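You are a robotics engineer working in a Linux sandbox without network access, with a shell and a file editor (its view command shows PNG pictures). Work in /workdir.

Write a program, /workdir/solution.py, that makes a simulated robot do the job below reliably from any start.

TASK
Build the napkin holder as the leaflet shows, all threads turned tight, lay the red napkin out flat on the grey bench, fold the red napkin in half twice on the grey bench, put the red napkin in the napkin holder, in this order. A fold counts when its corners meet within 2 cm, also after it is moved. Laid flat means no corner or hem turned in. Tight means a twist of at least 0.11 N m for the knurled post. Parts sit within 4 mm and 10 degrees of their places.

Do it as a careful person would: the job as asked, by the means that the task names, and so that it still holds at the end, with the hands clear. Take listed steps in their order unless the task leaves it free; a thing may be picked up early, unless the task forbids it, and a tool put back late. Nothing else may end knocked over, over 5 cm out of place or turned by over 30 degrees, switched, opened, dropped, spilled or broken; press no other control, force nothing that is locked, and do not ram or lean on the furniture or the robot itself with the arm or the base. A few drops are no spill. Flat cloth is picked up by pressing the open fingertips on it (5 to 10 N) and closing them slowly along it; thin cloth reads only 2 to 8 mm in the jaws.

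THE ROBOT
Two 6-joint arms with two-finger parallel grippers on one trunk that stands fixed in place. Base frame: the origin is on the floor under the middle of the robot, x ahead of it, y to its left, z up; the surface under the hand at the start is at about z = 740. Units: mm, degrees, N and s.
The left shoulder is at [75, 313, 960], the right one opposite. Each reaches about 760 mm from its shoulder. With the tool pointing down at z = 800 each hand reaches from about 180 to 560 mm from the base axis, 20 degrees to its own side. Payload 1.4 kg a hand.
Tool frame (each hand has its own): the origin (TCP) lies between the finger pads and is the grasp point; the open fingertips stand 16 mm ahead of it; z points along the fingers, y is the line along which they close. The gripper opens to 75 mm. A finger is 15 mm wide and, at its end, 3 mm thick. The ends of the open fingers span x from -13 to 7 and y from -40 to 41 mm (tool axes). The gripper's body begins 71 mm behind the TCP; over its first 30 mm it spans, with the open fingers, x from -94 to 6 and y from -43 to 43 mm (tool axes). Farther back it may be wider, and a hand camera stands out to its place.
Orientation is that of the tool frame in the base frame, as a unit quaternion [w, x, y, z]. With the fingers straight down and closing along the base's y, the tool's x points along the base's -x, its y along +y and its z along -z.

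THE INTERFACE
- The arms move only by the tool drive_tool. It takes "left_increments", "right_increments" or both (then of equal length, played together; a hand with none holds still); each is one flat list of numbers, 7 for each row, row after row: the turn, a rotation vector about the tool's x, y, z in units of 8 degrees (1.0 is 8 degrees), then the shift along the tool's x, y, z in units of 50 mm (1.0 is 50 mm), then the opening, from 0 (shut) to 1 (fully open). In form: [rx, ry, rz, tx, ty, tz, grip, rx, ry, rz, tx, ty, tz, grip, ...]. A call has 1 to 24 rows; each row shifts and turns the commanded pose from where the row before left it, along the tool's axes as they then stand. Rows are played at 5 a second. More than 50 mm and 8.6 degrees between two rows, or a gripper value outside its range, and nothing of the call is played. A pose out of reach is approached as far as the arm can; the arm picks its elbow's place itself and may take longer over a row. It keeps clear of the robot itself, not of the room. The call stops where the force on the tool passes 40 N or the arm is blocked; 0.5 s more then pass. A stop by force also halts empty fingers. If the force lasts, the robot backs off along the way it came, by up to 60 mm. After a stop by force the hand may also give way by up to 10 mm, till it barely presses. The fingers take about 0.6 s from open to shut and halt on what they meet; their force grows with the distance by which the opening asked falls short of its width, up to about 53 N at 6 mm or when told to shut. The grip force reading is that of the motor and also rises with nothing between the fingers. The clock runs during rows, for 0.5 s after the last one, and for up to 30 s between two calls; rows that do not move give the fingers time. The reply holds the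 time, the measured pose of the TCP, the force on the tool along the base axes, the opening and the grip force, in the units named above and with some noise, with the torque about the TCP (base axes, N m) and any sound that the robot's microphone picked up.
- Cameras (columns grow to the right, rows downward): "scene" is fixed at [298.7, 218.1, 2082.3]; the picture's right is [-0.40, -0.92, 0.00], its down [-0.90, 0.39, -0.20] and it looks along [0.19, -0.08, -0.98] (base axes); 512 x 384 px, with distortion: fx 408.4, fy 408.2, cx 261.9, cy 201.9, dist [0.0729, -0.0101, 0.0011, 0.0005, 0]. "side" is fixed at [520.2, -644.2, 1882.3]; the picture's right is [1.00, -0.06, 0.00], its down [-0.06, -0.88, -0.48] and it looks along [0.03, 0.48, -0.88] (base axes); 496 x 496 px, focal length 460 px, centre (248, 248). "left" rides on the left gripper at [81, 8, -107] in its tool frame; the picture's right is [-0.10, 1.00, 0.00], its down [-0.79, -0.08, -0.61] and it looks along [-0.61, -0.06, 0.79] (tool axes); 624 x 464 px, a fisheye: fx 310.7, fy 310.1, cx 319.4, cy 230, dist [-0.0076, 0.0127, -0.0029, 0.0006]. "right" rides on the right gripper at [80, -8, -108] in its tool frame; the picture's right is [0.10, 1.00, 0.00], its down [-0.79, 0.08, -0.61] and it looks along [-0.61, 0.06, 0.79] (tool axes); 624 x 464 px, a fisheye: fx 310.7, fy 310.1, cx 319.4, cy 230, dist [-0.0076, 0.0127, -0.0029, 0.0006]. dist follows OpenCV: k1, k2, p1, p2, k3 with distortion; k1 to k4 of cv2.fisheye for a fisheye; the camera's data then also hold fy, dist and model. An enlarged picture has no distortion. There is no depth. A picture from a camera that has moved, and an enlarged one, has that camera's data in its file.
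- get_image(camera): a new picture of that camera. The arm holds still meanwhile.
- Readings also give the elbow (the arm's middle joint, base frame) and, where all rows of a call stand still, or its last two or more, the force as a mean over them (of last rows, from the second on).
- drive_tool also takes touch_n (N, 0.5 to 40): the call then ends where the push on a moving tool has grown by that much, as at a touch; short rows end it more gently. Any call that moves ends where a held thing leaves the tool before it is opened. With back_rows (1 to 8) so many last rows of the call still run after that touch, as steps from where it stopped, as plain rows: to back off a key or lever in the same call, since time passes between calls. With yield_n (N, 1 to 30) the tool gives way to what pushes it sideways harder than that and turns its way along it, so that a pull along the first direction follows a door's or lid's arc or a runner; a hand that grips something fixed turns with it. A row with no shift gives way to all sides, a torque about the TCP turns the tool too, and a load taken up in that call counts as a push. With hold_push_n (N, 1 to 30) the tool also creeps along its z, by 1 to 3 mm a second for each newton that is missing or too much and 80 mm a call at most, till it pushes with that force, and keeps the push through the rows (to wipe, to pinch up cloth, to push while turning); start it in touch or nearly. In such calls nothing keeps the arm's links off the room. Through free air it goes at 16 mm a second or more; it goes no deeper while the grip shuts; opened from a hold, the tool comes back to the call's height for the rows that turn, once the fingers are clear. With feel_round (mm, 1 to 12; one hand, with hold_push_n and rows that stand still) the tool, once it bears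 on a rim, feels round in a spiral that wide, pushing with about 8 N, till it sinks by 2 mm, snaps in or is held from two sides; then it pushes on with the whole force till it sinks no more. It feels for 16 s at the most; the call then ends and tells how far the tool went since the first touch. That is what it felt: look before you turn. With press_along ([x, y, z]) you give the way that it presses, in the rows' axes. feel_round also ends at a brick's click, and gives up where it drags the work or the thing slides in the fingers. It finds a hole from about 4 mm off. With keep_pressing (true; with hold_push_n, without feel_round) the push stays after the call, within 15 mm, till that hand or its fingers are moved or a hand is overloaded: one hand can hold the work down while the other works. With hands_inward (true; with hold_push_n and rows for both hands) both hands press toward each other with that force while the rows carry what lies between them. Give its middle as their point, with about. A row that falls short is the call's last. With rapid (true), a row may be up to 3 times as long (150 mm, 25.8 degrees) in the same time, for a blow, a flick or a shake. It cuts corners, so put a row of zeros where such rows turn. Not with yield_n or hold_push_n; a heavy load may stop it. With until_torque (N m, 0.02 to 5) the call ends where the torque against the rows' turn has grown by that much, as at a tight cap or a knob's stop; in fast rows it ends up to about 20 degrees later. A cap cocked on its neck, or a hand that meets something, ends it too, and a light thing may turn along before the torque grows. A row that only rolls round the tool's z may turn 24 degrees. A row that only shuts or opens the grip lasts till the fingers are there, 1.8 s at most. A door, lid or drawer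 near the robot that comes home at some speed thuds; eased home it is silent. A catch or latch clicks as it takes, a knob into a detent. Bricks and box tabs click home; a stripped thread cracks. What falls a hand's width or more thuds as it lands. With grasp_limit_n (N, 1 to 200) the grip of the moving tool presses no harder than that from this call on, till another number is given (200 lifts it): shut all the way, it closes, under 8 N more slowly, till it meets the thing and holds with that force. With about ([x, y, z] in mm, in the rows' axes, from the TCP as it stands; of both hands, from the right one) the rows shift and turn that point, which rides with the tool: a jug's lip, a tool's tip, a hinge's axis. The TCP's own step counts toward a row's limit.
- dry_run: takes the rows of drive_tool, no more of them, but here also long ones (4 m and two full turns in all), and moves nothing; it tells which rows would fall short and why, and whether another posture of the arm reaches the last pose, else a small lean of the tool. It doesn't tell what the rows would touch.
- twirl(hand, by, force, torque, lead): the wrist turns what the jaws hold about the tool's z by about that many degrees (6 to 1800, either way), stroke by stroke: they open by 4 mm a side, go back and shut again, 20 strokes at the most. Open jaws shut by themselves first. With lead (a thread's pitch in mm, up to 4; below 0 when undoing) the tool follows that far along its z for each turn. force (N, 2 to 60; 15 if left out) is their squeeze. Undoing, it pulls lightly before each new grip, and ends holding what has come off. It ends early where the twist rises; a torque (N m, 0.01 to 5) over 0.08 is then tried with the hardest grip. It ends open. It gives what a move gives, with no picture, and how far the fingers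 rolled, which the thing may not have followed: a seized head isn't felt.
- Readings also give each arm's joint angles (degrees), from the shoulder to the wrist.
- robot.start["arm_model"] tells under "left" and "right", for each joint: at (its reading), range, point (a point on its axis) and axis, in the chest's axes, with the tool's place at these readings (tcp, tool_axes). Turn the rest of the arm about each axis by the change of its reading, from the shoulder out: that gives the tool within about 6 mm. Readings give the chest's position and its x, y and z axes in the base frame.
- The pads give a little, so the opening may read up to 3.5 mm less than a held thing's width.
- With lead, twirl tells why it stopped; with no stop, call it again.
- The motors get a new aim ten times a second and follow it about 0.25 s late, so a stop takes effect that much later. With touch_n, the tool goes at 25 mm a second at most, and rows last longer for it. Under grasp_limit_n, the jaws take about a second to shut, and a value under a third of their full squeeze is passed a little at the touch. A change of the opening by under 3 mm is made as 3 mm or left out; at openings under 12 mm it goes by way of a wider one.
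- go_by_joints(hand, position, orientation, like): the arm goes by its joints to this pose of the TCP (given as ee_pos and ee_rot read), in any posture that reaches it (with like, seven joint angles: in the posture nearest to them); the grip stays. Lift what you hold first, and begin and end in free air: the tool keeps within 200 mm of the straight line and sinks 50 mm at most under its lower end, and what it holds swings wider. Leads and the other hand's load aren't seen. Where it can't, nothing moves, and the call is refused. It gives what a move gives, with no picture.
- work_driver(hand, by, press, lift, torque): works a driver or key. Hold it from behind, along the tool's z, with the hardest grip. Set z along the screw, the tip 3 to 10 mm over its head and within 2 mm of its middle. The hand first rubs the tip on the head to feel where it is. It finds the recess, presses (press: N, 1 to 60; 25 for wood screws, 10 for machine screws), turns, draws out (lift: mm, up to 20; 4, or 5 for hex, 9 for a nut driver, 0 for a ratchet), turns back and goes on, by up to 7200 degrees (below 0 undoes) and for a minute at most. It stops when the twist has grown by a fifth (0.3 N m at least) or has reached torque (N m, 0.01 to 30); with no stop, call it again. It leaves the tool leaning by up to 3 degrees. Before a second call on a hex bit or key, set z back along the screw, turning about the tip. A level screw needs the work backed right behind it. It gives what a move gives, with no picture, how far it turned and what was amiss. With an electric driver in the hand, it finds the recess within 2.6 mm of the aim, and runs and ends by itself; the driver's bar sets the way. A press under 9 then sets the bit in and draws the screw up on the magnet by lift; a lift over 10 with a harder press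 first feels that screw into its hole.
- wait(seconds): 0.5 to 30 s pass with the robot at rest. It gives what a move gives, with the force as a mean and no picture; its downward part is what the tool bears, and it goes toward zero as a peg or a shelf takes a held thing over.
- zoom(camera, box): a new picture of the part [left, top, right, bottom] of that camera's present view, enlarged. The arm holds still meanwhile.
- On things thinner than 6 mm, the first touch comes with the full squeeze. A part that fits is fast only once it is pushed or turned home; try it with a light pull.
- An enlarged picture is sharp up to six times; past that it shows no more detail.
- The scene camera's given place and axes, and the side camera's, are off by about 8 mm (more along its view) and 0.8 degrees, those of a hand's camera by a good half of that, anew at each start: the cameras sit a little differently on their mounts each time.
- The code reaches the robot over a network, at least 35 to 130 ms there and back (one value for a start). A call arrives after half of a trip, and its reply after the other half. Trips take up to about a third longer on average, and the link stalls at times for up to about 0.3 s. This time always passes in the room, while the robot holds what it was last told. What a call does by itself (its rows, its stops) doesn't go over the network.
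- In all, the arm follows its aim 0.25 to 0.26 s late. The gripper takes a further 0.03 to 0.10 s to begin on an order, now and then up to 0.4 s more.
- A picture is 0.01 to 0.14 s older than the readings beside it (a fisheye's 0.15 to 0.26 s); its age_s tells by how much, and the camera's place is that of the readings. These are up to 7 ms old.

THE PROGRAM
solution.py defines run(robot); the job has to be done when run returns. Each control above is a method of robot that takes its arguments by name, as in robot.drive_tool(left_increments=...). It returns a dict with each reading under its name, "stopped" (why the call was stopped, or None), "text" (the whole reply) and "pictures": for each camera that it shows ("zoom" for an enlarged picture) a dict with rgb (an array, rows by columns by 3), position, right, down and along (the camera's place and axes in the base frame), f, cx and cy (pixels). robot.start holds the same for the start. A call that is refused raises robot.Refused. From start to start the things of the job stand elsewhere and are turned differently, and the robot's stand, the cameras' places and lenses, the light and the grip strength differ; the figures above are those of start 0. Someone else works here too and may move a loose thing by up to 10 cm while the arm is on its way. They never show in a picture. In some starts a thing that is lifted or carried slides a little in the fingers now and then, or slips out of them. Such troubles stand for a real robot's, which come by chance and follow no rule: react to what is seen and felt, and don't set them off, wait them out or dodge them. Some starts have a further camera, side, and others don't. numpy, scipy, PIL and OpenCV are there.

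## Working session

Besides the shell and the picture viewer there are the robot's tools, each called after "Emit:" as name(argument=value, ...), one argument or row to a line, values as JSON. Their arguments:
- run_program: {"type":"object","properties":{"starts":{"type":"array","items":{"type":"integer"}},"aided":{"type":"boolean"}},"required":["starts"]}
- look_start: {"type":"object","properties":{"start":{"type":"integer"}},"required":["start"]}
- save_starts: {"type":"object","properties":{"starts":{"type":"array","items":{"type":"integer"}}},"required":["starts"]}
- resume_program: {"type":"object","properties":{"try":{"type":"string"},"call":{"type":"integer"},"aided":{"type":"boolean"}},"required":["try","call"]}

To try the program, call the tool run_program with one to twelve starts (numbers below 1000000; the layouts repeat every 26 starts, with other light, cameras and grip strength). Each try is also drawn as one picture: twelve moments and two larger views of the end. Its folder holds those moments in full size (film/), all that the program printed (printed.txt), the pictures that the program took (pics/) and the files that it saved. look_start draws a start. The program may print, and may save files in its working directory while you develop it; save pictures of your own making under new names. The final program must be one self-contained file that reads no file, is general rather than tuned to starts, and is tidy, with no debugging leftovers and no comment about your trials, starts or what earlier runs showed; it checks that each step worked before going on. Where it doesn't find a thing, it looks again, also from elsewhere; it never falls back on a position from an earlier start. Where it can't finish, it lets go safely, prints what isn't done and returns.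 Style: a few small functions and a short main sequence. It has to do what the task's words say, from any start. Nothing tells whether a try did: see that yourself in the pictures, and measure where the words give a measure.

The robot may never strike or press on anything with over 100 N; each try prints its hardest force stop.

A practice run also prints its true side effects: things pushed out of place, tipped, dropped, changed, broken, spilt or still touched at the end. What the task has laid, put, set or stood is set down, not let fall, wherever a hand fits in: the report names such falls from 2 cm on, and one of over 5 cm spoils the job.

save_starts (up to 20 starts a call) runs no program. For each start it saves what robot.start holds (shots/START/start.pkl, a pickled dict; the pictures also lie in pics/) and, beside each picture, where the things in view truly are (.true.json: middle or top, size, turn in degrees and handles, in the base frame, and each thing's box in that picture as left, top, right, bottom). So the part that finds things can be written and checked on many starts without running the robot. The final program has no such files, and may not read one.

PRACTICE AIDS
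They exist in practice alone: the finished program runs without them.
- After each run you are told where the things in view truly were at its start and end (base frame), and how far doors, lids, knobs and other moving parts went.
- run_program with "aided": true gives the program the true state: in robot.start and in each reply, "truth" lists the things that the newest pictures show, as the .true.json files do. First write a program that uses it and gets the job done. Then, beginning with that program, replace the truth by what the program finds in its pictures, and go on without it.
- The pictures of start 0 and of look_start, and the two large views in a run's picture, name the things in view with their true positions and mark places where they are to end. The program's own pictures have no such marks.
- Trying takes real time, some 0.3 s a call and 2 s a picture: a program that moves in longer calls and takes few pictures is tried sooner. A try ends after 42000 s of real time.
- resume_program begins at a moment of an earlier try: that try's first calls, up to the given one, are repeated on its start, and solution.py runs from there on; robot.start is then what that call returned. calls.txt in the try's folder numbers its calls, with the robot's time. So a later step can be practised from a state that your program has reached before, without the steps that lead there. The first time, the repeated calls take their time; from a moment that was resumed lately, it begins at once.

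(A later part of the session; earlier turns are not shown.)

```bash
cd /workdir && cat tests/hooks.py tests/full0.py tests/cloth_common.py; cat dev/pick.py; ./st.sh 141
```

```text
CAP = 5400
def tcs(room):
    t = things(room.rig, 'red napkin'); return np.array(t[0]['own_corners']) + room.off if t else np.zeros((4, 3))
def pair_gaps(tc): return sorted(round(float(norm(tc[a] - tc[b]))) for a, b in itertools.combinations(range(4), 2))
def state(room, frame):
    tc = tcs(room); p = carry(inv(frame), tc)
    return f'{pair_gaps(tc)[1]:3d} {pair_gaps(tc)[-1]:3d} x' + ' '.join('%4.0f' % v for v in p[:, 0]) + ' y' + ' '.join('%4.0f' % v for v in p[:, 1]) + ' z' + ' '.join('%3.0f' % v for v in p[:, 2])
def _wrap():
    g = globals(); o = dict(g)
    def find_napkin(room):
        c = o['find_napkin'](room); z = c.view = room.rig.last_zoom; count[0] += 1; c.name = f'n{count[0]:02d}'
        z.truth = things(room.rig, 'red napkin'); z.grey = room.grey; z.off = room.off; z.level = c.level; z.holder = room.holder; keep(z, c.name)
        c.open = z.truth[0]['lies_open'] if z.truth else -1; c.tc = tcs(room); cur['c'] = c
        if 'move' in cur: print('ST laid', state(room, getattr(cur['move'], 'end', cur['move'].stops[-1])))
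        checkpoint(room, c.name); clock(room, f'{c.name} open {c.open} share {c.share:.2f} size {c.rectangle()[1].round()}')
        gp = pair_gaps(c.tc)
        tell(f'{count[0]}:' + (f'{c.share * 100:.0f}%' if not z.truth else f'<{gp[-1]}>' if gp[-1] < 60 else f'({gp[0]},{gp[1]})' if gp[1] < 45 else f'{c.open * 100:.0f}'))
        return c
    def persist(room, what, step, recover, most=10):
        def guarded(f):
            def call():
                hot(room.rig.robot)
                try: return f()
                except Failed as e: tell(f'[{str(e)[:28]}]'); raise
                except Exception as e:
                    print(_tb.format_exc()); tell(f'BUG {e!r}'[:60]); t = _tm.time()
                    while _tm.time() - t < 900 and not hot(room.rig.robot): _tm.sleep(5)
                    raise Mishap('bug')
            return call
        return o['persist'](room, what, guarded(step), guarded(recover), most)
    def build_holder(room):
        o['build_holder'](room); checkpoint(room, 'built'); clock(room, 'built'); tell(f'BUILT{(_tm.time() - cur["t0"]) / 60:.0f}')
    def drag_holder(room, *a):
        tell('drag'); return o['drag_holder'](room, *a)
    def fold_and_stow(room):
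        tell('FLAT'); o['fold_and_stow'](room); tell('DONE')
    def lower_hem(room, guess):
        try: return o['lower_hem'](room, guess)
        finally: z = room.rig.last_zoom; z.end = guess; z.grey = room.grey; keep(z, cur['c'].name + 'swing'); print('ST swing', state(room, guess))
    def checker(name, index):
        def check(cloth, *ways):
            cloth.view.ways = ways; keep(cloth.view, cloth.name)
            try: o[name](cloth, *ways)
            except Failed:
                if not cloth.view.truth: raise
                tell('no')
            expect(not cloth.view.truth or pair_gaps(cloth.tc)[index] <= 30, name)
        return check
    def player(play):
        def wrapped(d, cloth):
            kind = {HEM_PULL[0][0]: 'H', ROUGH_PULL[0][0]: 'r', LAP_PULL[0][0]: 'LAP', FOLD_PULL[0][0]: 'F2', STOW_PULL[0][0]: 'STOW'}[d.pull[0][0]] if hasattr(d, 'pull') else 's' if d.widest > d.span else 'T'
            tell(kind + '*' * (len(d.grips) == 1)); cur['move'] = d; print('ST from', state(d.room, d.start), round(d.cost) if d.grips else None, at(d.start).round(), at(d.stops[-1]).round())
            cloth.view.marks = [(p[1].place - 19 * p[1].closing, p[1].place + 19 * p[1].closing) for p in d.grips.values()]; keep(cloth.view, cloth.name)
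            return play(d, cloth)
        return wrapped
    Drape.play, Slide.play = player(Drape.play), player(Slide.play)
    g.update(find_napkin=find_napkin, persist=persist, build_holder=build_holder, drag_holder=drag_holder, fold_and_stow=fold_and_stow, lower_hem=lower_hem,
             check_first_fold=checker('check_first_fold', 1), check_second_fold=checker('check_second_fold', -1))
_wrap()
class Stop(BaseException): pass
_hot = [_tm.time()]; story = []; count = [0]; cur = {}
def hot(robot):
    stops = open('/workdir/stop').read().split() if _os.path.exists('/workdir/stop') else []
    if str(start_no()) in stops or 'all' in stops or _tm.time() - robot.t0 > CAP: raise Stop()
    if _os.path.exists('/workdir/hot.py') and _os.path.getmtime('/workdir/hot.py') != _hot[0]:
        _hot[0] = _os.path.getmtime('/workdir/hot.py'); exec(compile(open('/workdir/hot.py').read(), 'hot.py', 'exec'), globals()); print('[hot]'); return True
_zoom = Rig.zoom
def _zoom2(s, *a, **k):
    s.last_zoom = _zoom(s, *a, **k); return s.last_zoom
Rig.zoom = _zoom2
def tell(s):
    story.append(s); print('STORY', s); open('story.txt', 'w').write(' '.join(story) + f' | {(_tm.time() - cur["t0"]) / 60:.0f}min\n')
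_survey = survey
def survey(room):
    _survey(room); robot = room.rig.robot; cur['room'] = room
    d = [(at(p) - t['centre'])[:2] for n, p in (('napkin holder', room.holder), ('rail board', room.board)) for t in robot.truth if t['name'] == n and 'centre' in t]
    room.off = np.r_[np.mean(d, 0), 0] if d else np.zeros(3); checkpoint(room, 'surveyed'); clock(room, 'surveyed')
_run = run
@guard
def run(robot):
    cur['t0'] = robot.t0
    try: hot(robot); _run(robot)
    except Stop: tell('STOPPED')
    finally: tell('END'); say(open('story.txt').read())
def loose_blocks(room):
    """dev: unassembled parts as obstacles, from the truth"""
    out = []
    for t in room.rig.robot.truth:
        if 'centre' in t and t['name'] in ('wire rail', 'name plate', 'knurled post'):
            half = {'wire rail': (5, 85, 72), 'name plate': (40, 5, 50), 'knurled post': (22, 22, 30)}[t['name']]
            out.append(Block(flat_pose(*(np.array(t['centre']) + room.off)[:2], t['yaw']), half))
    return out
def unbuilt(robot):
    room = surveyed(robot); park(room, *room.rig.hands); find_clutter(room); room.heap = []
    room.clutter += loose_blocks(room)
    return room
_zoom = Rig.zoom
def _zoom2(s, *a, **k):
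    s.last_zoom = _zoom(s, *a, **k); return s.last_zoom
Rig.zoom = _zoom2
def look(room, name):
    c = find_napkin(room); z = room.rig.last_zoom
    z.truth = things(room.rig, 'red napkin'); z.grey = room.grey; z.off = room.off; keep(z, name); c.view = z; c.name = name
    c.open = z.truth[0]['lies_open'] if z.truth else -1; c.tc = np.array(z.truth[0]['own_corners']) + room.off if z.truth else np.zeros((4, 3))
    checkpoint(room, name); clock(room, f'{name} open {c.open} share {c.share:.2f}')
    return c
def mark(c, d):
    p = [g[1].place for g in d.grips.values()]; c.view.marks = [(p[0], p[-1])] + [(g[1].place - 19 * g[1].closing, g[1].place + 19 * g[1].closing) for g in d.grips.values()]; keep(c.view, c.name)
    print('   plan', round(d.cost), [(h.name, at(t[0])[:2].round().tolist(), round(heading(t[0][:3, 0])), [round(float(np.degrees(np.arccos(np.clip(-p[2, 2], -1, 1))))) for p in t[[0, 6, -1]]]) for h, t in {h: d.tools(h, *g, d.span)[0] for h, g in d.grips.items()}.items()], at(d.end).round())
def gaps(tc): return [round(float(norm(tc[a] - tc[b]))) for a, b in itertools.combinations(range(4), 2)]
def relink(room):
    for p in room.parts: p.kind = {'post': POST, 'rail': RAIL}.get(p.kind.name, PLATE); p.balls = p.kind.balls
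tag = ['']
def snap(room, name, cams):
    for cam in cams:
        if cam == 'side' and cam not in room.rig.robot.start['pictures'] and not getattr(room, 'side', True): continue
        try: v = room.rig.picture(cam) if cam == 'side' else getattr(room.rig, cam).picture()
        except Exception: continue
        v.truth = things(room.rig, 'red napkin'); v.off = room.off; v.hands = [(h.pose, h.width) for h in room.rig.hands]; keep(v, f'{tag[0]}_{name}_{cam}')
def offs(d, tc):
    """corners in the frame of the drape's end, rounded"""
    return carry(inv(d.end), tc).round().astype(int).tolist() if len(tc) else None
def tcs(room):
    t = things(room.rig, 'red napkin'); return np.array(t[0]['own_corners']) + room.off if t else np.zeros((0, 3))
def watch_hang(d):
    if tag[0][:1] in 'fs': snap(d.room, 'hang', ['side']); print('   hang', offs(d, tcs(d.room)))
def watch_down(d):
    if tag[0][:1] in 'fs': snap(d.room, 'down', ['side']); print('   down', offs(d, tcs(d.room)))
def pair_gaps(tc): return sorted(gaps(tc))
def folds(room, c, story):
    room.mishaps = 0; tag[0] = 'f1'
    d = plan_fold(room, c); mark(c, d); d.play(c)
    c = look(room, 'f1'); story.append(f'f1 {pair_gaps(c.tc)[:2]} {c.rectangle()[1].round()}'); print('   laid', offs(d, c.tc))
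    return fold2(room, c, story)
def fold2(room, c, story):
    s = plan_turn(room, c); s.play(c)
    c = look(room, 't'); story.append(f't {pair_gaps(c.tc)[:2]}'); tag[0] = 'f2'
    d = plan_fold(room, c, s.opened); mark(c, d); d.width -= 4; d.play(c)
    c = look(room, 'f2'); story.append(f'f2 {pair_gaps(c.tc)[-1]} {c.rectangle()[1].round()}'); print('   laid', offs(d, c.tc))
    return c
def stow_test(room, c, story, k, opened, into=None):
    tag[0] = f's{k}'; held = unit(c.tc.mean(0)[:2] - c.centre) * (1 if opened else -1)
    d = plan_stow(room, c, held, flat_pose(390, 0, 0, CLOTH_Z) if into is None else into); mark(c, d); d.play(c)
    c = look(room, f's{k}'); story.append(f'{"O" if opened else "C"} {pair_gaps(c.tc)[-1]} {c.rectangle()[1].round()}'); print('   laid', offs(d, c.tc))
    return c
def run_no(): return int(_os.getcwd().split('/')[-1].split('_')[0])
# pick.py RUN cols size start/name[:label] ...  -> a.png (name@ = plan view)
import sys,os
from vc import *
run,cols,size=sys.argv[1],int(sys.argv[2]),int(sys.argv[3])
tiles=[]
for it in sys.argv[4:]:
    it,_,lab=it.partition(':'); s,n=it.split('/'); r=f'{run}_start{s}'; tile=np.zeros((size,size,3),np.uint8)
    if os.path.exists(f'/workdir/runs/{r}/{n.rstrip("@")}.png'):
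        if n.endswith('@'):
            c=cl(r,n[:-1]); im=drawcloth(c,c.tc,1,28); n+=' %.2f'%c.open
        else: im=np.array(Image.open(f'/workdir/runs/{r}/{n}.png').convert('RGB'))
        k=size/max(*im.shape[:2],430*('@' in n)); im=cv2.resize(im,None,fx=k,fy=k,interpolation=cv2.INTER_AREA)[:size,:size]; tile[:im.shape[0],:im.shape[1]]=im
        cv2.putText(tile,f'{s} {n} {lab}',(2,size-5),0,.45,(255,255,0),1)
    tiles.append(tile)
while len(tiles)%cols: tiles.append(np.zeros((size,size,3),np.uint8))
save('/workdir/a.png',np.vstack([np.hstack(tiles[i:i+cols]) for i in range(0,len(tiles),cols)]))
10:35
26: drag BUILT15 1:23 r 2:36 r 3:40 r 4:46 r 5:78 H 6:92 s 7:96 s 8:97 r 9:80 r 10:74 r 11:65 r 12:68 H 13:97 FLAT 14:97 LAP 15:(22,26) T 16:(24,30) F2 17:(8,11) no [check_second_fold] 18:(8,11) r 19:32 r 20:33 r 21:30 r 22:31 r 23:56 r 24:56 r 25:66 r 26:73 r 27:72 H 28:99 s 29:98 s 30:99 H 31:97 s 32:99 s 33:100 H 34:99 s 35:99 s 36:99 r 37:75 r 38:75 H STOPPED END | 94min
27: [a post is nowhere to be seen] [a post is nowhere to be seen] drag [the left hand missed a post] [the left hand is blocked] [the left hand is blocked] [the left hand is blocked] [the left hand is blocked] [the left hand is blocked] [the left hand is blocked] [the left hand is blocked] [the left hand is blocked] [the left hand is blocked] [the left hand is blocked] [the left hand is blocked] END | 14min
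28: drag [a post slipped out of the le] [a rail does not snap in] BUILT19 1:26 r 2:74 H 3:97 FLAT 4:97 LAP 5:(18,24) T 6:(23,27) F2 7:28 no [check_second_fold] 8:28 r 9:22 r 10:37 H 11:75 s 12:74 s 13:78 r 14:28 r 15:29 r 16:29 r 17:24 r 18:34 r 19:32 r 20:56 r 21:31 r 22:31 r 23:37 r 24:29 r 25:43 r 26:63 H 27:86 s 28:83 s 29:86 r 30:65 r 31:60 r STOPPED END | 91min
29: drag [a rail has shifted in the ri] [a rail does not come up as i] [the left hand missed a rail] BUILT18 1:24 r 2:70 H 3:92 s 4:95 s 5:96 H 6:92 s 7:94 s 8:93 r 9:75 H 10:96 s 11:99 FLAT 12:99 LAP 13:(6,21) no T 14:(10,22) no F2 15:24 no [check_second_fold] 16:24 r 17:21 r 18:20 r 19:33 H 20:37 r 21:67 H 22:88 s 23:90 s 24:92 r 25:80 H 26:78 s 27:83 s 28:86 H 29:73 s 30:77 s 31:81 r 32:59 H 33:88 s 34:94 s 35:94 H 36:92 s 37:93 s 38:96 r 39:75 r 40:72 r 41:74 H 42:93 s 43:93 s 44:94 r 45:69 r STOPPED END | 93min
30: drag BUILT14 1:27 r 2:48 r 3:66 H 4:86 s 5:84 s 6:89 H 7:89 s 8:86 s 9:88 H 10:88 s 11:87 s 12:89 r 13:73 H 14:92 s 15:92 s 16:92 H 17:90 s 18:91 s 19:92 r 20:78 H 21:84 s 22:82 s 23:97 FLAT 24:97 LAP 25:(7,13) no T 26:(9,16) no F2 27:<52> [check_second_fold] 28:<52> r 29:(9,9) r 30:23 r 31:21 r 32:26 r 33:32 r 34:20 r 35:32 r 36:38 r 37:58 r 38:39 r 39:50 r 40:68 r 41:68 r STOPPED END | 93min
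31: drag BUILT14 1:26 r 2:80 r 3:48 r 4:45 r 5:76 H 6:93 s 7:94 s 8:94 H 9:94 s 10:95 s 11:98 FLAT 12:98 LAP 13:(21,35) [check_first_fold] 14:(21,35) H 15:96 FLAT 16:96 LAP 17:(28,42) [check_first_fold] 18:(28,42) H 19:96 s 20:98 FLAT 21:98 LAP 22:(26,40) [check_first_fold] 23:(26,40) H 24:49 r 25:80 r 26:56 r 27:68 r 28:76 r 29:48 r 30:53 r 31:63 H 32:99 FLAT 33:99 LAP 34:(25,26) T 35:(26,29) F2 [a pinch did not take] 36:(33,37) [check_first_fold] 37:(33,37) r 38:43 r 39:64 r 40:76 r [a pinch did not take] STOPPED END | 94min
32: drag [a rail slipped out of the le] [a name plate does not go int] [a name plate does not go int] [a name plate does not go int] [the right hand does not see ] BUILT25 1:27 r 2:73 H 3:86 s 4:85 s 5:94 r 6:74 r 7:82 r 8:81 H 9:87 s 10:91 s 11:99 r 12:74 r 13:75 H 14:88 s 15:100 FLAT 16:100 LAP 17:(18,26) T 18:(18,38) [check_first_fold] 19:(18,38) r 20:75 r 21:75 H 22:84 s 23:96 s 24:97 r 25:75 r 26:76 H 27:95 FLAT 28:95 LAP 29:(2,38) [check_first_fold] 30:(2,38) r 31:45 r 32:48 r 33:52 r 34:44 r 35:74 H 36:96 s 37:97 s 38:97 FLAT 39:97 LAP 40:(1,29) T 41:(1,28) F2 42:(16,31) no [check_second_fold] 43:(16,31) r STOPPED END | 92min
33: drag [a rail has shifted in the ri] [a rail does not snap in] BUILT21 1:26 r 2:63 H 3:90 s 4:96 s 5:97 r 6:68 r 7:55 r 8:67 H 9:91 s 10:92 s 11:91 r 12:74 H 13:87 s 14:92 s 15:95 r [a pinch did not take] 16:99 H 17:90 s 18:98 s 19:98 r 20:70 H 21:98 FLAT 22:98 LAP 23:(24,26) T 24:(24,27) F2 25:(2,12) no [check_second_fold] 26:(2,12) r 27:24 r 28:21 r 29:35 r 30:27 r 31:30 r 32:52 H 33:82 s 34:87 s 35:87 r 36:65 H 37:85 s 38:91 s 39:93 r 40:75 r 41:75 H 42:94 s 43:99 FLAT 44:99 LAP [the hands cannot reach the n] 45:99 LAP [the hands cannot reach the n] 46:99 LAP [the hands cannot reach the n] 47:99 LAP [the hands cannot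 reach the n] 48:99 LAP [the hands cannot reach the n] 49:99 FLAT 50:99 LAP [the hands cannot reach the n] 51:99 LAP [the hands cannot reach the n] 52:99 LAP [the hands cannot reach the n] 53:99 LAP [the hands cannot reach the n] 54:99 LAP [the hands cannot reach the n] 55:99 FLAT 56:99 LAP [the hands cannot reach the n] 57:99 LAP [the hands cannot reach the n] 58:99 LAP [the hands cannot reach the n] 59:99 LAP [the hands cannot reach the n] STOPPED END | 90min
35: BUILT13 1:30 r 2:24 r 3:24 r 4:27 r 5:52 r 6:82 H 7:96 s 8:97 s 9:97 r 10:77 H 11:95 s 12:96 FLAT 13:96 LAP 14:53 [check_first_fold] 15:53 H 16:50 r 17:81 H 18:98 s 19:98 s 20:98 H 21:96 FLAT 22:96 LAP 23:(15,24) T 24:(24,24) F2 25:(7,28) no [check_second_fold] 26:(7,28) r 27:34 H 28:84 s 29:86 s 30:85 r 31:52 r 32:47 r 33:71 H 34:95 s 35:95 s 36:95 H 37:98 FLAT 38:98 LAP 39:(9,21) no T 40:(13,23) F2 41:(24,33) no [check_second_fold] 42:(24,33) r 43:20 r 44:25 r 45:24 r STOPPED END | 92min
37: drag BUILT13 1:27 r 2:61 H 3:97 FLAT 4:97 LAP 5:(7,20) no T 6:45 [check_first_fold] 7:45 H 8:52 r 9:68 H 10:97 FLAT 11:97 LAP 12:(19,20) no T 13:(29,31) [check_first_fold] 14:(29,31) r 15:42 r 16:38 r 17:75 r 18:70 r 19:80 r 20:76 H 21:97 s 22:98 s 23:99 r 24:82 r 25:67 r 26:77 r 27:79 r 28:70 r 29:66 r 30:77 r 31:76 r 32:63 H 33:94 s 34:97 FLAT 35:97 LAP 36:47 no [check_first_fold] 37:47 r 38:37 r 39:35 r 40:72 H 41:94 s 42:99 s 43:100 H 44:96 s 45:97 s 46:99 FLAT 47:99 LAP 48:46 no [check_first_fold] 49:46 r STOPPED END | 97min
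39: drag [the left hand missed a post] [the left hand missed a post] [the left hand missed a post] BUILT16 1:28 r 2:59 r 3:85 r 4:79 r 5:79 H 6:98 FLAT 7:98 LAP 8:(24,27) T 9:(26,27) F2 10:(5,40) no [check_second_fold] 11:(5,40) r 12:19 r 13:18 r 14:37 r 15:53 r 16:59 r 17:68 r 18:76 H 19:97 s 20:99 s 21:98 H 22:93 s 23:98 s 24:98 H 25:97 FLAT 26:97 LAP 27:(15,26) T 28:(24,26) F2 29:(10,33) no [check_second_fold] 30:(10,33) r 31:17 r 32:37 r 33:56 r 34:70 r 35:73 r 36:75 r 37:74 r 38:76 r 39:74 r STOPPED END | 93min
42: drag BUILT14 1:32 r 2:34 r 3:36 r 4:22 r 5:24 r 6:28 r 7:28 r 8:24 r 9:25 r 10:63 H 11:96 s 12:96 FLAT 13:96 LAP 14:(20,26) T 15:(21,27) F2 16:31 no [check_second_fold] 17:31 r 18:20 r 19:23 r 20:23 r 21:23 r 22:26 r 23:65 r 24:73 H 25:94 s 26:98 s 27:99 H 28:91 s 29:91 s 30:95 r 31:74 r 32:75 H 33:89 s 34:91 s 35:94 r 36:73 r 37:74 H 38:92 s 39:92 s STOPPED END | 90min
```

```bash
cd /workdir/dev && rm -f ../a.png && ../py pick.py 143 3 520 2/t 2/f2down 2/f2 2/f2downleft 2/f2downright && grep -h "ST laid" ../runs/141_start30/log.txt | sed -n '23,27p'; for r in 122 124 126; do for d in ../runs/${r}_start*; do echo $d; grep -E "laid|^f2|^a |^b |^c " $d/printed.txt | cut -c1-120 | head -12; done; done
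```

```text
ST laid 369 528 x   3 -260    1  268 y-259    3  254   -1 z -1  -1   7   2
ST laid  13 369 x -20  -16  -17  -14 y-178  185  184 -185 z  8   6  -1  -1
ST laid  16 367 x 159  -18  -15  157 y 112 -198 -199  125 z  7   7  -1  -1
ST laid   9  52 x 130  162  166  165 y 103   71   73   64 z -1   3  -1  -1
ST laid   9  52 x 130  162  166  165 y 103   71   73   64 z -1   3  -1  -1
../runs/122_start3
 laid 381 x 175  166  157  157 y 193  184  188  189 z -1  -1   3   0 [18.0, 18.4]
a 381 x 191 -186 -189  187 y  89   83   73   71 z -1  -1   3   0 [0.0, 0.0] 17
 laid  12 x 172  169  161  166 y  88   86   84   84 z  1   0  -1   2 [17.7, 18.4]
b  12 x 185  182  173  178 y  82   80   78   78 z  1   0  -1   2 [17.7, 18.4] 14
 laid  32 x 171  168  168  141 y  69   77   71   80 z  1   0  -1   1 [17.7, 18.4]
c  32 x 187  184  184  157 y  69   77   71   80 z  1   0  -1   1 [17.7, 18.4] 11
 laid  47 x 174  172  173  129 y  72   72   78   86 z  1   0  -1   1 [18.4, 18.0]
../runs/124_start3
b  12 x 185  181  173  178 y  81   80   78   78 z  1   0  -1   2 [17.7, 18.4] 13
 laid  11 x 192  189  181  188 y  85   89   86   81 z  0   0  -1   1 [25.8, 26.2]
c  11 x 184  181  173  180 y  81   85   82   77 z  0   0  -1   1 [25.8, 26.2] 11
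 laid  11 x 189  185  178  185 y  89   93   90   84 z  0   0  -1   2 [25.5, 26.2]
../runs/126_start0
../runs/126_start11
../runs/126_start13
../runs/126_start16
../runs/126_start19
../runs/126_start2
../runs/126_start21
../runs/126_start24
../runs/126_start3
../runs/126_start5
../runs/126_start6
../runs/126_start9
```

View /workdir/a.png

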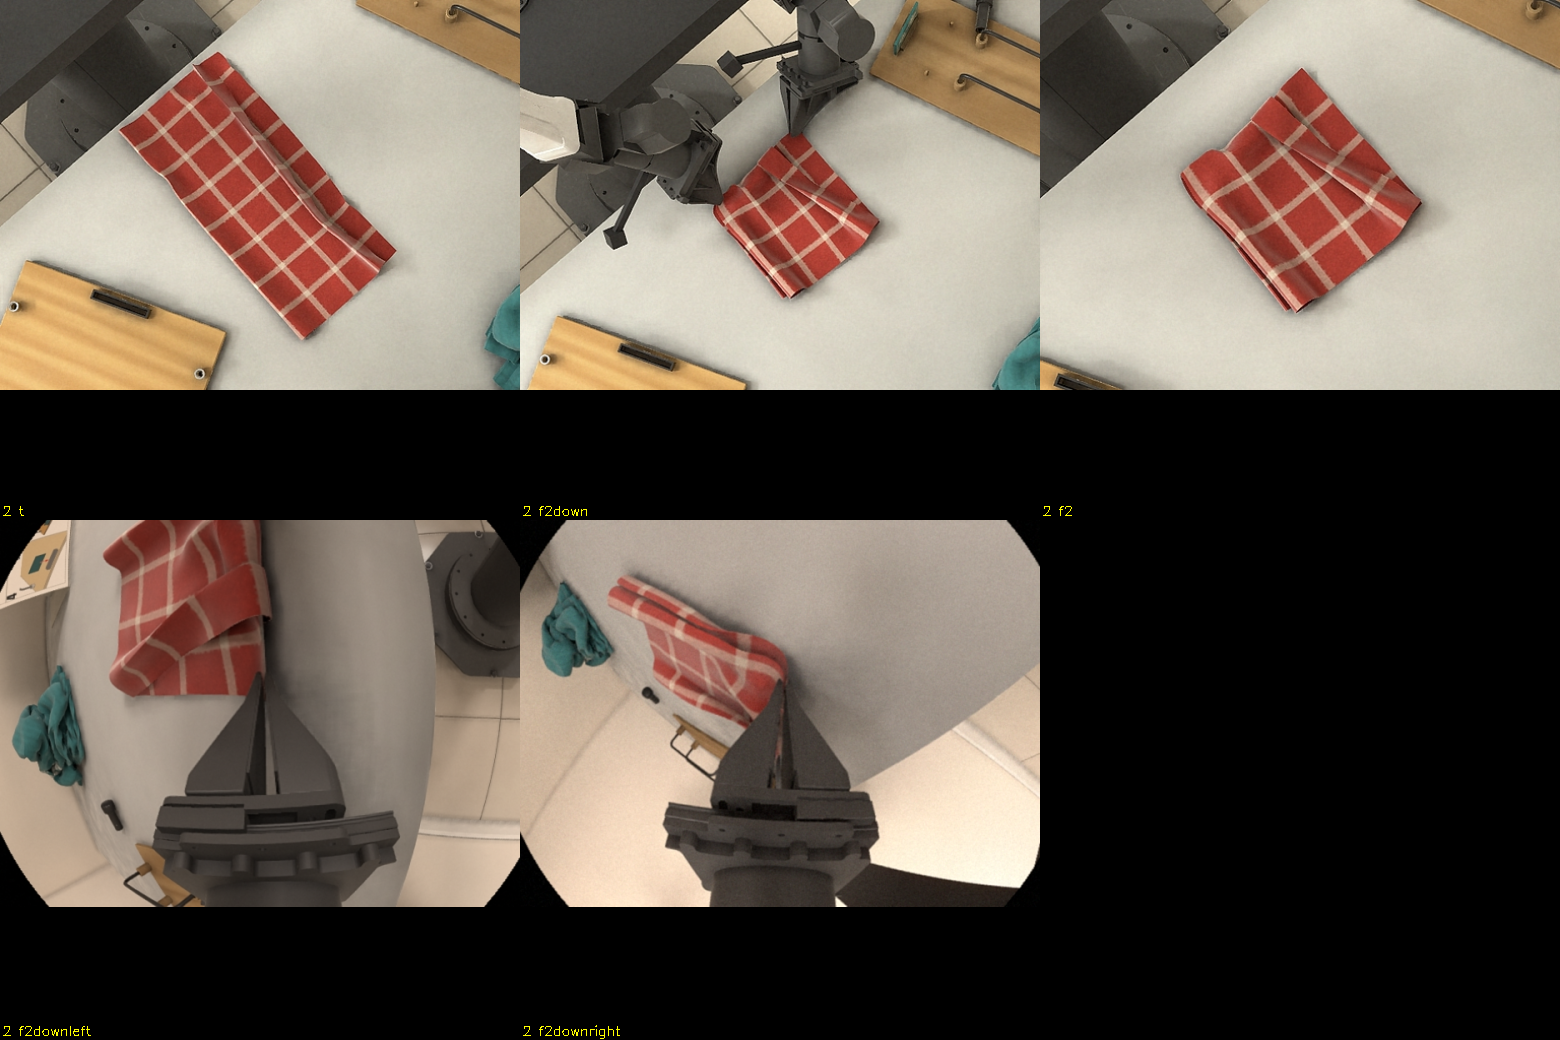

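```bash
cd /workdir && for d in runs/126_start*; do echo "== $d"; grep -E "laid|after|pinched|^f1|^f2|^s[0-9]" $d/log.txt | cut -c1-110 | awk '/^f1/{p=1} p' | head -22; done | head -190
```

```text
== runs/126_start0
== runs/126_start11
f1_5 open 0.5 share 0.51: sim 308 real 930 call 195
ST f1_5 laid 383 x 174  165  140  152 y-177 -171  204  196 z -1   0   2  -1
   pinched 1.5 [('left', 2.9), ('right', 2.0)]
   after left 12.0
   after right 10.1
   pinched 3.0 [('left', 2.6), ('right', 2.3)]
   after left 13.5
   after right 5.4
   pinched 0.0 [('left', 0.6), ('right', 2.0)]
   after right 4.5
   pinched 1.5 [('left', 0.0), ('right', 2.0)]
   after right -18.7
== runs/126_start13
f1_13 open 0.5 share 0.50: sim 832 real 2360 call 482
ST f1_13 laid 384 x 169  156  139  154 y 189 -187 -193  178 z -1  -1  16   0
   pinched 1.5 [('left', 3.4), ('right', 2.2)]
   after left 2.7
   after right 9.2
   pinched 3.0 [('right', 3.6)]
   after right 6.9
   pinched 0.0 [('right', 3.4)]
   after right -15.3
   pinched 1.5 [('right', 3.4)]
   after right -11.0
== runs/126_start16
== runs/126_start19
== runs/126_start2
f1_2 open 0.54 share 0.55: sim 219 real 720 call 133
ST f1_2 laid 386 x 176  166  149  123 y 191 -184 -167  200 z -1  -1   1   0
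   pinched 1.5 [('left', 1.3), ('right', 2.9)]
   pinched 1.5 [('left', 0.0), ('right', 2.3)]
   pinched 3.0 [('left', 0.0)]
   pinched 0.0 [('left', 3.1)]
   pinched 1.5 [('left', 2.1), ('right', 1.8)]
   pinched 1.5 [('left', 2.1), ('right', 2.6)]
   pinched 1.5 [('left', 8.3), ('right', 2.6)]
   pinched 1.5 [('left', 2.1), ('right', 1.3)]
   pinched 1.5 [('left', 0.0), ('right', 2.1)]
   pinched 3.0 [('left', 0.5)]
   pinched 0.0 [('left', 2.1)]
   pinched 1.5 [('left', 2.1), ('right', 1.8)]
== runs/126_start21
== runs/126_start24
f1_12 open 0.51 share 0.51: sim 845 real 2442 call 519
ST f1_12 laid 380 x 173  169  150  157 y 195 -182 -184  190 z -1  -1   2   0
   pinched 1.5 [('left', 3.3), ('right', 3.1)]
   after left -0.2
   after right 2.4
f2_12 open 0.27 share 0.27: sim 931 real 2623 call 567
ST f2_12 laid  27 x 175  178  174  162 y 106   84   79  102 z -1   0   4  -1
   [578 stopped] stopped in row 6 (right hand): the force on the tool passed its limit at 40 N (the readings a
   [615 stopped] stopped in row 7 (right hand): the force on the tool passed its limit at 60 N (the readings a
   [635 stopped] stopped in row 7 (right hand): the force on the tool passed its limit at 57 N (the readings a
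   [636 stopped] stopped in row 3 (left hand): the force on the tool passed its limit at 40 N (the readings ar
== runs/126_start3
== runs/126_start5
f1_5 open 0.52 share 0.52: sim 315 real 924 call 197
ST f1_5 laid 388 x 190  156  135  148 y 179 -198 -205  169 z -1  -1  -1   0
   pinched 1.5 [('left', 2.0), ('right', 1.8)]
   pinched 1.5 [('left', 2.5), ('right', 2.0)]
   pinched 1.5 [('left', 3.2), ('right', 2.2)]
   pinched 1.5 [('left', 3.0), ('right', 2.0)]
   pinched 1.5 [('left', 1.8)]
   pinched 1.5 [('left', 2.2), ('right', 2.5)]
   pinched 1.5 [('left', 2.8)]
   pinched 1.5 [('left', 2.2), ('right', 2.2)]
   pinched 1.5 [('left', 2.5), ('right', 2.2)]
== runs/126_start6
== runs/126_start9
f1_15 open 0.54 share 0.54: sim 846 real 2246 call 482
ST f1_15 laid 376 x 151  163  195  183 y 189 -182 -181  193 z  3   9  -1  -1
   pinched 1.5 [('left', 2.2), ('right', 3.4)]
   after left -0.4
   after right -1.8
f2_15 open 0.28 share 0.27: sim 933 real 2520 call 530
ST f2_15 laid  34 x 160  169  169  168 y  70   68  100  100 z -1  11  -1  -1
s0A_15 open 0.28 share 0.27: sim 973 real 2583 call 554
ST s0A_15 laid  39 x 170  179  177  176 y  64   61   98   98 z -1  11  -1  -1
   [565 stopped] stopped in row 6 (right hand): the force on the tool passed its limit at 40 N (the readings a
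s1B_15 open 0.28 share 0.27: sim 1014 real 2645 call 580
ST s1B_15 laid  41 x 165  180  176  175 y  63   55   94   94 z -1  11  -1  -1
```

```bash
cd /workdir && cat tests/t5.py; grep -n "PULL =" src_bak_0830/h_handling.py; sed -n '/^def middle_pinches/,/^def plan_turn/p' src_bak_0830/i_napkin.py; cat runs/122_start3/printed.txt | cut -c1-150 | head -20
```

```text
VARS = [dict(p=12, inset=10, leans=(20, 27), open=48, press=9, inside=12, lopen=52)]
R0 = 122
def edge_view(room, h, name):
    v = h.picture(); z = room.rig.zoom(v, carry(h.pose, box((0, -25), (-45, 45), (-25, 45)))); keep(z, name)
def state(room, frame):
    room.rig.robot.get_image(camera='scene'); tc = tcs(room); p = carry(inv(frame), tc)
    return f'{pair_gaps(tc)[-1]:3d} x' + ' '.join('%4.0f' % v for v in p[:, 0]) + ' y' + ' '.join('%4.0f' % v for v in np.abs(p[:, 1])) + ' z' + ' '.join('%3.0f' % v for v in p[:, 2]) + f' {[h.width for h in room.rig.hands]}'
cur = {}
def watch_pinch(rig, name):
    if cur.get('O'):
        edge_view(cur['d'].room, cur['O'], tag[0] + name)
        if name == 'shut': say(' shut', state(cur['d'].room, cur['d'].start))
def watch_hang(d):
    if cur.get('O'): say(' hang', state(d.room, d.end)); edge_view(d.room, cur['O'], tag[0] + 'hang')
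def watch_down(d): pass
def go(room, c, d, name):
    tag[0] = name; mark(c, d); cur['d'] = d; cur['O'] = next((h for h, g in d.grips.items() if g[1].brim), None)
    say(name, state(room, d.start), round(d.cost)); d.play(c); c = look(room, name); say(' laid', state(room, d.end)); return c
def phase(cloth, pinch):
    steps = np.arange(-75, 75); aside = np.arange(8, 24, 2)[:, None] * square_to(pinch.closing) * np.sign(square_to(pinch.closing) @ (cloth.centre - pinch.place))
    return wave_shift(stripe_wave(cloth.read(cloth.red, strip(pinch.place, pinch.closing, steps, aside)), steps))
def plan_fold1(room, c, var):
    frame, size = c.rectangle(); k = np.abs(frame[1, :2]).argmax(); way = frame[:2, k]
    return fold_drape(room, [middle_pinch(c, at(frame)[:2] + s * size[k] / 2 * way, -s * way, SIDE_INSET, var['p'] / 2) for s in (1, -1)])
def plan_fold2(room, c, opened, var):
    frame, size = c.rectangle(); way = frame[:2, 0] * np.sign(frame[:2, 0] @ opened)
    ps = [middle_pinch(c, at(frame)[:2] + s * size[0] / 2 * way, -s * way, i)._replace(opening=var['open'], press=var['press']) for s, i in ((1, var['inset']), (-1, 14))]
    ps[0] = ps[0]._replace(brim=True, leans=var['leans'])
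    ph = np.array([phase(c, p) for p in ps]); print('   phases', ph)
    return fold_drape(room, [p._replace(place=p.place + (f - ph.mean()) * p.closing) for p, f in zip(ps, ph)])
def crease_pinches(cloth, inward, opened, var):
    frame, size = cloth.rectangle()
    inward = max([*frame[:2, :2].T, *-frame[:2, :2].T], key=lambda way: way @ inward); out = []
    for s, inset in ((1, var['inset']), (-1, 16)):
        way = square_to(inward) * s * np.sign(square_to(inward) @ opened)
        line = cloth.centre + 70 * way - np.arange(140)[::-1, None] * inward
        p = line[np.argmax(cloth.read(cloth.depth, line) > 0)]
        line = p + 30 * inward + np.arange(0, 50, 0.5)[::-1, None] * way
        p = line[np.argmax(cloth.read(cloth.depth, line) > 0)] - inset * way + (var['inside'] - 30) * inward
        out.append(Pinch(p, -inward, opening=var['lopen'], press=7))
    out[0] = out[0]._replace(brim=True, leans=var['leans'])
    return out
@guard
def run(robot):
    import re
    src = f'090_start{start_no()}'; log = open(f'/workdir/runs/{src}/log.txt').read()
    room, _ = restore(robot, src, int(re.findall(r'checkpoint r\d+: call (\d+)', log[:log.index('checkpoint f1_')])[-1])); relink(room); rig = room.rig
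    var = VARS[(run_no() - R0) % len(VARS)]; say(var)
    for h in rig.hands: h.squeeze = 0
    c = look(room, 'flat'); c = go(room, c, plan_fold1(room, c, var), 'f1')
    s = plan_turn(room, c); s.play(c); c = look(room, 't'); opened = s.opened
    d = plan_fold2(room, c, opened, var); c = go(room, c, d, 'a')
    for name in 'bc':
        opened = d.end[:2, 1] * next(g[0] for g in d.grips.values() if g[1].brim)
        d = fold_drape(room, crease_pinches(c, d.end[:2, 0], opened, var)); c = go(room, c, d, name)
18:HEM_PULL = Pull([(359, 355, 40), (359, 335, 40)], [(231, 297, 36), (124, 202, 25), (39, 91, 12)], [(-10, 44, 7), (-20, 29, 5), (-10, 10, 3), (0, 2, 0)], 55)
19:ROUGH_PULL = Pull([(290, 372, 0), (290, 352, 0)], [(175, 325, 0), (80, 240, -5), (22, 130, -12), (5, 50, -15)], [(0, 13, -15)], 55)
20:FOLD_PULL = Pull([(245, 208, 22), (245, 188, 22)], [(165, 168, 22), (100, 100, 24), (58, 46, 27)], [(28, 17, 30), (0, 10, 30)], 18)
21:STOW_PULL = Pull([(180, 228, 18), (180, 190, 18)], [(120, 165, 18), (66, 100, 18), (32, 46, 20)], [(12, 17, 20), (0, 8, 20)], 18, (0.05, 0.15, 0.6))
def middle_pinches(cloth, across, insets, aside=0.0):
    """Pinches just inside the edges that lie in a direction and against it, on the napkin's middle line or `aside` farther from the robot."""
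    across, middle, half = cloth.side(across)
    along, steps, pinches, stripes = square_to(across) * np.sign(square_to(across)[0]), np.arange(-225, 226), [], []
    for outward, inset in zip((across, -across), insets):
        edge = middle + half * outward
        covered = cloth.read(cloth.mask, strip(edge, along, steps, np.arange(15, 45, 3)[:, None] * -outward)).mean(1)
        place = cloth.edge(edge + along * (covered @ steps / covered.sum() + aside), outward) - inset * outward
        pinches.append(place)
        stripes.append(stripe_wave(cloth.read(cloth.red, strip(place, along, steps[150:300], np.arange(8, 24, 2)[:, None] * -outward)), steps[150:300]))
    askew = wave_shift(stripes[0] / stripes[1]) / 2
    return [Pinch(place + by * along, along, even=True) for place, by in zip(pinches, (askew, -askew))]


def at_brim(pinch):
    return pinch._replace(brim=True, leans=(20, 27))


def fold_drape(room, pinches, kind=Drape):
    """Lift the napkin by its middle line, so that the halves hang side by side, and pull them out together."""
    span, yaw = norm(pinches[0].place - pinches[1].place), heading(room.bench[:, 0])
    for wanted in (390, 450):
        middle = free_place(room, (NAPKIN / 2, span + 50), yaw, (wanted, 10))
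        drape = kind(room, [[pinch] for pinch in pinches], middle[:2, 0], middle @ shift(PINCH_OPENING / 2 - NAPKIN / 4), FOLD_PULL).plan()
        if drape.grips:
            break
    return drape


def plan_first_fold(room, cloth):
    return fold_drape(room, middle_pinches(cloth, Y[:2], (SIDE_INSET, SIDE_INSET), BRIM / 2))


def plan_second_fold(room, pinches):
    """The first of the pinches is at the open edge."""
    brim, closed = (pinch._replace(opening=48, press=9) for pinch in pinches)
    return fold_drape(room, [at_brim(brim), closed])


def plan_turn(room, cloth, opened):
{'p': 12, 'inset': 10, 'leans': (20, 27), 'open': 48, 'press': 9, 'inside': 12, 'lopen': 52}
f1 530 x-192 -190  178  177 y 192  183  188  185 z -1  -1   3  -1 [54.7, 55.1] 3
 laid 381 x 175  166  157  157 y 193  184  188  189 z -1  -1   3   0 [18.0, 18.4]
a 381 x 191 -186 -189  187 y  89   83   73   71 z -1  -1   3   0 [0.0, 0.0] 17
 shut 347 x 176 -164 -171  174 y  86   89   79   66 z -1  -1   2   0 [1.7, 4.4]
 hang  40 x 257  230  223  263 y  80   80   77   75 z 29  30  34  37 [1.7, 4.1]
 laid  12 x 172  169  161  166 y  88   86   84   84 z  1   0  -1   2 [17.7, 18.4]
b  12 x 185  182  173  178 y  82   80   78   78 z  1   0  -1   2 [17.7, 18.4] 14
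 shut  26 x 176  174  165  150 y  80   80   80   84 z  1   0  -1   2 [2.7, 3.1]
 hang  52 x 279  244  232  271 y  42   53   48   47 z 28  21  18  52 [2.7, 2.7]
 laid  32 x 171  168  168  141 y  69   77   71   80 z  1   0  -1   1 [17.7, 18.4]
c  32 x 187  184  184  157 y  69   77   71   80 z  1   0  -1   1 [17.7, 18.4] 11
 shut  50 x 168  173  173  128 y  86   80   74   96 z  1   0  -1  -1 [3.4, 3.1]
 hang  68 x 281  252  245  278 y  76   78   81   88 z 40  36  33  92 [3.4, 3.1]
 laid  47 x 174  172  173  129 y  72   72   78   86 z  1   0  -1   1 [18.4, 18.0]
```

```bash
cd /workdir && cp -r src src_bak_lap
./py - <<'E'
from sub import sub
import re
p='/workdir/src/h_handling.py'; s=open(p).read()
a=s.index('class Lap(Drape):'); b=s.index('class Scoop(Drape):')
s=s[:a]+'''class Tweak(Drape):
    """Pinch a pleat beside the crease of the folded napkin, and let it go again. That draws the upper layer in farther than the lower one."""

    def __init__(self, room, pinch):
        Carry.__init__(self, room, [[pinch]], pinch.closing)
        self.parting = 24
        self.stops = np.array([self.start @ shift(x, 0, z) for x, z in ((0, 0), (-4, 4), (-4 - self.parting / 2, 4), (-4 - self.parting / 2, 50))])

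    def play(self, cloth):
        self.approach(cloth, {hand: grip[1].opening for hand, grip in self.grips.items()})
        self.shifts = self.take(cloth)
        require(self.shifts, "a pinch did not take")
        self.through(1, 2, 10)
        self.leave()


'''+s[b:]
s=re.sub(r'LAP_PULL = .*?\n.*?, 36\)\n','',s,flags=re.S,count=1)
s=re.sub(r'BRIM_AIM = .*\n','',s)
open(p,'w').write(s)
p='/workdir/src/g_cloth.py'; s=open(p).read()
a=s.index('def lower_hem'); b=s.index('def lies_still'); s=s[:a]+s[b:]
a=s.index('\n    def lengthwise'); b=s.index('\n\ndef level'); s=s[:a]+s[b:]
open(p,'w').write(s)
p='/workdir/src/i_napkin.py'; s=open(p).read()
a=s.index('def plan_first_fold'); b=s.index('def middle_pinches'); s=s[:a]+s[b:]
a=s.index('def fold_drape'); b=s.index('def plan_turn')
s=s[:a]+'''def fold_drape(room, pinches, places):
    """Lift the napkin by its middle line, so that the halves hang side by side, and pull them out together near one of the places."""
    for wanted in places:
        middle = free_place(room, (NAPKIN / 2, norm(pinches[0].place - pinches[1].place) + 55), heading(room.bench[:, 0]), wanted)
        drape = Drape(room, [[pinch] for pinch in pinches], middle[:2, 0], middle @ shift(PINCH_OPENING / 2 - NAPKIN / 4), FOLD_PULL).plan()
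        if drape.grips:
            break
    return drape


def plan_first_fold(room, cloth):
    expect(cloth.share > 0.9, "the napkin does not lie flat")
    return fold_drape(room, middle_pinches(cloth, Y[:2], (SIDE_INSET, SIDE_INSET)), ((390, 10), (450, 10)))


def plan_tweak(room, cloth, opened, inset=28, opening=36, press=9):
    opened, middle, half = cloth.side(opened)
    pinch = Pinch(cloth.edge(middle - half * opened, -opened) + inset * opened, opened, opening=opening, press=press)
    return min((Tweak(room, pinch).plan(hand) for hand in room.rig.hands), key=lambda tweak: tweak.cost)


def second_drape(room, brim, closed):
    pinches = brim._replace(opening=48, press=9, brim=True, leans=(20, 27)), closed._replace(opening=48, press=9)
    return fold_drape(room, pinches, ((400, 110), (390, 10), (450, 10)))


'''+s[b:]
s=s.replace('fold = fold_drape(room, *(Pinch','fold = second_drape(room, *(Pinch').replace('return fold_drape(room, *middle_pinches(cloth, opened','return second_drape(room, *middle_pinches(cloth, opened')
open(p,'w').write(s)
E
cat tests/t9.py; grep -n "PULL =" src/h_handling.py | cut -c1-60; cat dev/devtail.py | head -120
```

```text
def state(room, frame, fresh=True):
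    if fresh: room.rig.robot.get_image(camera='scene')
    tc = tcs(room); p = carry(inv(frame), tc)
    return f'{pair_gaps(tc)[1]:3d} {pair_gaps(tc)[-1]:3d} x' + ' '.join('%4.0f' % v for v in p[:, 0]) + ' y' + ' '.join('%4.0f' % v for v in p[:, 1]) + ' z' + ' '.join('%3.0f' % v for v in p[:, 2])
def watch_hang(d): pass
def watch_pinch(rig, name): pass
def watch_down(d):
    room = d.room; z = room.rig.zoom(room.rig.overview(), carry(d.end, box((-110, 200), (-220, 220), (0,)))); z.end = d.end; z.grey = room.grey; z.tc = tcs(room); z.hands = [h.pose for h in room.rig.hands]; keep(z, tag[0] + 'down')
    say('  down', state(room, d.end, False), [carry(inv(d.end), carry(h.pose, FINGERTIPS)).round().tolist() for h in room.rig.hands])
    for h in room.rig.hands: v = h.picture(); v.end = d.end; keep(v, tag[0] + 'down' + h.name)
def go(room, c, d, name):
    tag[0] = name; require(d.grips, 'no grips ' + name); mark(c, d); say(name, state(room, d.start, False), round(d.cost))
    d.play(c); c = look(room, name); say(' laid', state(room, d.end, False)); c.view.end = d.end; keep(c.view, name); return c
def check_first_fold(*a): pass
def chain(room, c, k=''):
    d = plan_first_fold(room, c); c = go(room, c, d, 'f1' + k)
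    if pair_gaps(c.tc)[1] > 24: return c
    opened = -d.end[:2, 0]; s = plan_turn(room, c, opened); s.play(c); c = look(room, 't' + k)
    d = plan_second_fold(room, c, s.turned(opened)); c = go(room, c, d, 'f2' + k)
@guard
def run(robot):
    room, _ = restore(robot, f'090_start{start_no()}', {3: 73, 2: 71}[start_no()]); relink(room)
    for h in room.rig.hands: h.squeeze = 0
    chain(room, look(room, 'flat'))
18:HEM_PULL = Pull([(359, 355, 40), (359, 335, 40)], [(231, 
19:ROUGH_PULL = Pull([(290, 372, 0), (290, 352, 0)], [(175, 
20:FOLD_PULL = Pull([(245, 208, 22), (245, 188, 22)], [(165,
21:STOW_PULL = Pull([(180, 228, 18), (180, 190, 18)], [(120,


import pickle as _pk, time as _tm
np.set_printoptions(precision=1, suppress=True, linewidth=170)
class _Log:
    """dev wrapper: records every call"""
    def __init__(s, robot):
        s._r = robot; s.start = robot.start; s.Refused = robot.Refused; s.n = 0; s.last = robot.start; s.truth = robot.start.get('truth', [])
        s.f = open('calls.pkl', 'wb'); _pk.dump(('start', {}, robot.start), s.f); s.t0 = _tm.time()
    def __getattr__(s, name):
        def call(**k):
            r = getattr(s._r, name)(**k); s.n += 1; s.last = r
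            if 'truth' in r: s.truth = r['truth']
            _pk.dump((name, k, r), s.f); s.f.flush()
            if r.get('stopped'): print('   [%d stopped] %s' % (s.n, r['stopped'][:150]))
            for key in r:
                if 'sound' in key or 'heard' in key: print('   [%d %s] %s' % (s.n, key, r[key]))
            return r
        return call
def things(rig, name):
    return [t for t in rig.robot.truth if t['name'] == name]
class _P(_pk.Pickler):
    def persistent_id(s, o):
        if isinstance(o, _Log): return 'robot'
        if isinstance(o, type) and globals().get(o.__name__) is o: return 'G:' + o.__name__
    def reducer_override(s, o):
        if globals().get(type(o).__name__) is type(o) and not isinstance(o, (_Log, tuple)):
            d = dict(o.__dict__)
            if isinstance(o, View): d['tones'] = {}
            return (object.__new__, (type(o),), d)
        return NotImplemented
def checkpoint(room, name, extra=None):
    n = room.rig.robot.n
    with open(f'ck_{n}.pkl', 'wb') as f: _P(f).dump((room, extra, n))
    print(f'[checkpoint {name}: call {n}]')
def restore(robot, run, n):
    class U(_pk.Unpickler):
        def persistent_load(s, i): return robot if i == 'robot' else globals()[i[2:]]
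    room, extra, robot.n = U(open(f'/workdir/runs/{run}/ck_{n}.pkl', 'rb')).load()
    return room, extra
def keep(view, name):
    cv2.imwrite(name + '.png', view.rgb[..., ::-1])
    d = {k: v for k, v in view.__dict__.items() if k not in ('tones', 'hand')}; d['hand'] = view.hand.name if view.hand else None
    _pk.dump(d, open(name + '.pk', 'wb'))
import os as _os
def start_no(): return int(_os.getcwd().split('start')[-1].split('_')[0])
def surveyed(robot):
    """dev: survey with cache per start number"""
    path = f'/workdir/cache/{start_no()}.pkl'
    room = Room(robot); rig = room.rig
    if _os.path.exists(path):
        d = _pk.load(open(path, 'rb'))
        room.bench, room.holder, room.board, rig.scene_pose = d['room']
        for h in rig.hands: h.offsets, h.base, h.mount = d[h.name]
        for h in rig.hands: h.follow(h.arc(rest_pose(h)) + [rest_pose(h)])
    else:
        survey(room)
        _pk.dump({'room': (room.bench, room.holder, room.board, rig.scene_pose), **{h.name: (h.offsets, h.base, h.mount) for h in rig.hands}}, open(path, 'wb'))
    robot.get_image(camera='scene')
    t = [t for t in robot.truth if t['name'] == 'napkin holder' and 'centre' in t]
    b = [t for t in robot.truth if t['name'] == 'rail board']
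    room.off = np.zeros(3)
    if t: room.off[:2] = (at(room.holder) - t[0]['centre'])[:2] if not b else ((at(room.holder) - t[0]['centre'] + at(room.board) - b[0]['centre']) / 2)[:2]
    return room
def true_corners(room):
    room.rig.robot.get_image(camera='scene')
    n = things(room.rig, 'red napkin')[0]
    return np.array(n['own_corners']) + room.off, n['lies_open']
def see(room, name=None, low=(180, -330), high=(760, 400)):
    rig = room.rig; v = rig.overview()
    if not hasattr(room, 'grey'):
        P = Plan(v, 740, (0, -900), (1000, 600), 10.0); room.grey = np.median(P.logs[P.seen & within(P.points, room.bench, BENCH_SIZE / 2)], 0)
    z = rig.zoom(v, box((low[0], high[0]), (low[1], high[1]), (740,)))
    z.truth = [t for t in rig.robot.truth if t['name'] == 'red napkin']; z.grey = room.grey; z.off = room.off
    if name: keep(z, name)
    return Cloth(room, z)
def clock(room, what):
    print(f'{what}: sim {room.rig.reply["time"]:.0f} real {_tm.time() - room.rig.robot.t0:.0f} call {room.rig.robot.n}')
import traceback as _tb, builtins as _bi
_logf = open('log.txt', 'w')
def print(*a, **k):
    _bi.print(*a, file=_logf, flush=True)
def say(*a):
    print(*a); _bi.print(*a)
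def guard(f):
    def run(robot):
        try: f(_Log(robot))
        except Exception as e:
            print(_tb.format_exc()); say('EXC', repr(e)[:150], [f'{x.name}:{x.lineno}' for x in _tb.extract_tb(e.__traceback__)[-4:]])
    return run
_tn = [0]
def trace(sights, name):
    sights = sights if isinstance(sights, list) else [sights]
    for v in {id(s.view): s.view for s in sights}.values():
        im = v.rgb.copy()
        for s in sights:
            if s.view is not v: continue
            for u in v.pixels(s.contour(4.0)[0]): cv2.circle(im, tuple(int(a * 16) for a in u), 14, (255, 0, 255), -1, cv2.LINE_AA, 4)
            if len(s.rays):
                for u, o in zip(v.pixels(s.rays), np.abs(s.misses()) < 2.5 * s.noise): cv2.circle(im, tuple(int(a * 16) for a in u), 14, (0, 255, 0) if o else (255, 0, 0), -1, cv2.LINE_AA, 4)
        cv2.putText(im, f'{_tn[0]} {name}', (4, v.size[1] - 8), 0, 0.7, (255, 255, 0), 2)
        cv2.imwrite(f't{_tn[0]:03d}.jpg', im[..., ::-1]); print(f'   t{_tn[0]} {name}'); _tn[0] += 1
def truth_of(room, part):
    name = {'post': 'knurled post', 'rail': 'wire rail'}.get(part.kind.name, part.kind.name)
    c = [t for t in things(room.rig, name) if 'centre' in t]
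    if not c: return 'no truth'
    t = min(c, key=lambda t: norm(t['centre'] - part.middle))
    return f"err {part.middle - t['centre'] - getattr(room, 'off', 0)} tilt {np.degrees(np.arccos(part.pose[2, 2])):.0f}/{t['tilt']}"
def truth_at(room, part, seat):
    name = {'post': 'knurled post', 'rail': 'wire rail'}.get(part.kind.name, part.kind.name)
    c = [t for t in things(room.rig, name) if 'centre' in t]; H = [t for t in things(room.rig, 'napkin holder') if 'centre' in t]
    if not c or not H: return 'no truth'
    t = min(c, key=lambda t: norm(t['centre'] - part.middle)); H = flat_pose(*H[0]['centre'][:2], H[0]['yaw'])
    S = min(H @ part.seat @ part.kind.turns, key=lambda s: apart(s, seat)[1])
    return f"E {carry(inv(seat), part.middle) - carry(inv(S), t['centre'])} tilt {np.degrees(np.arccos((inv(seat) @ part.pose)[2, 2])):.0f}/{t['tilt']}"
```

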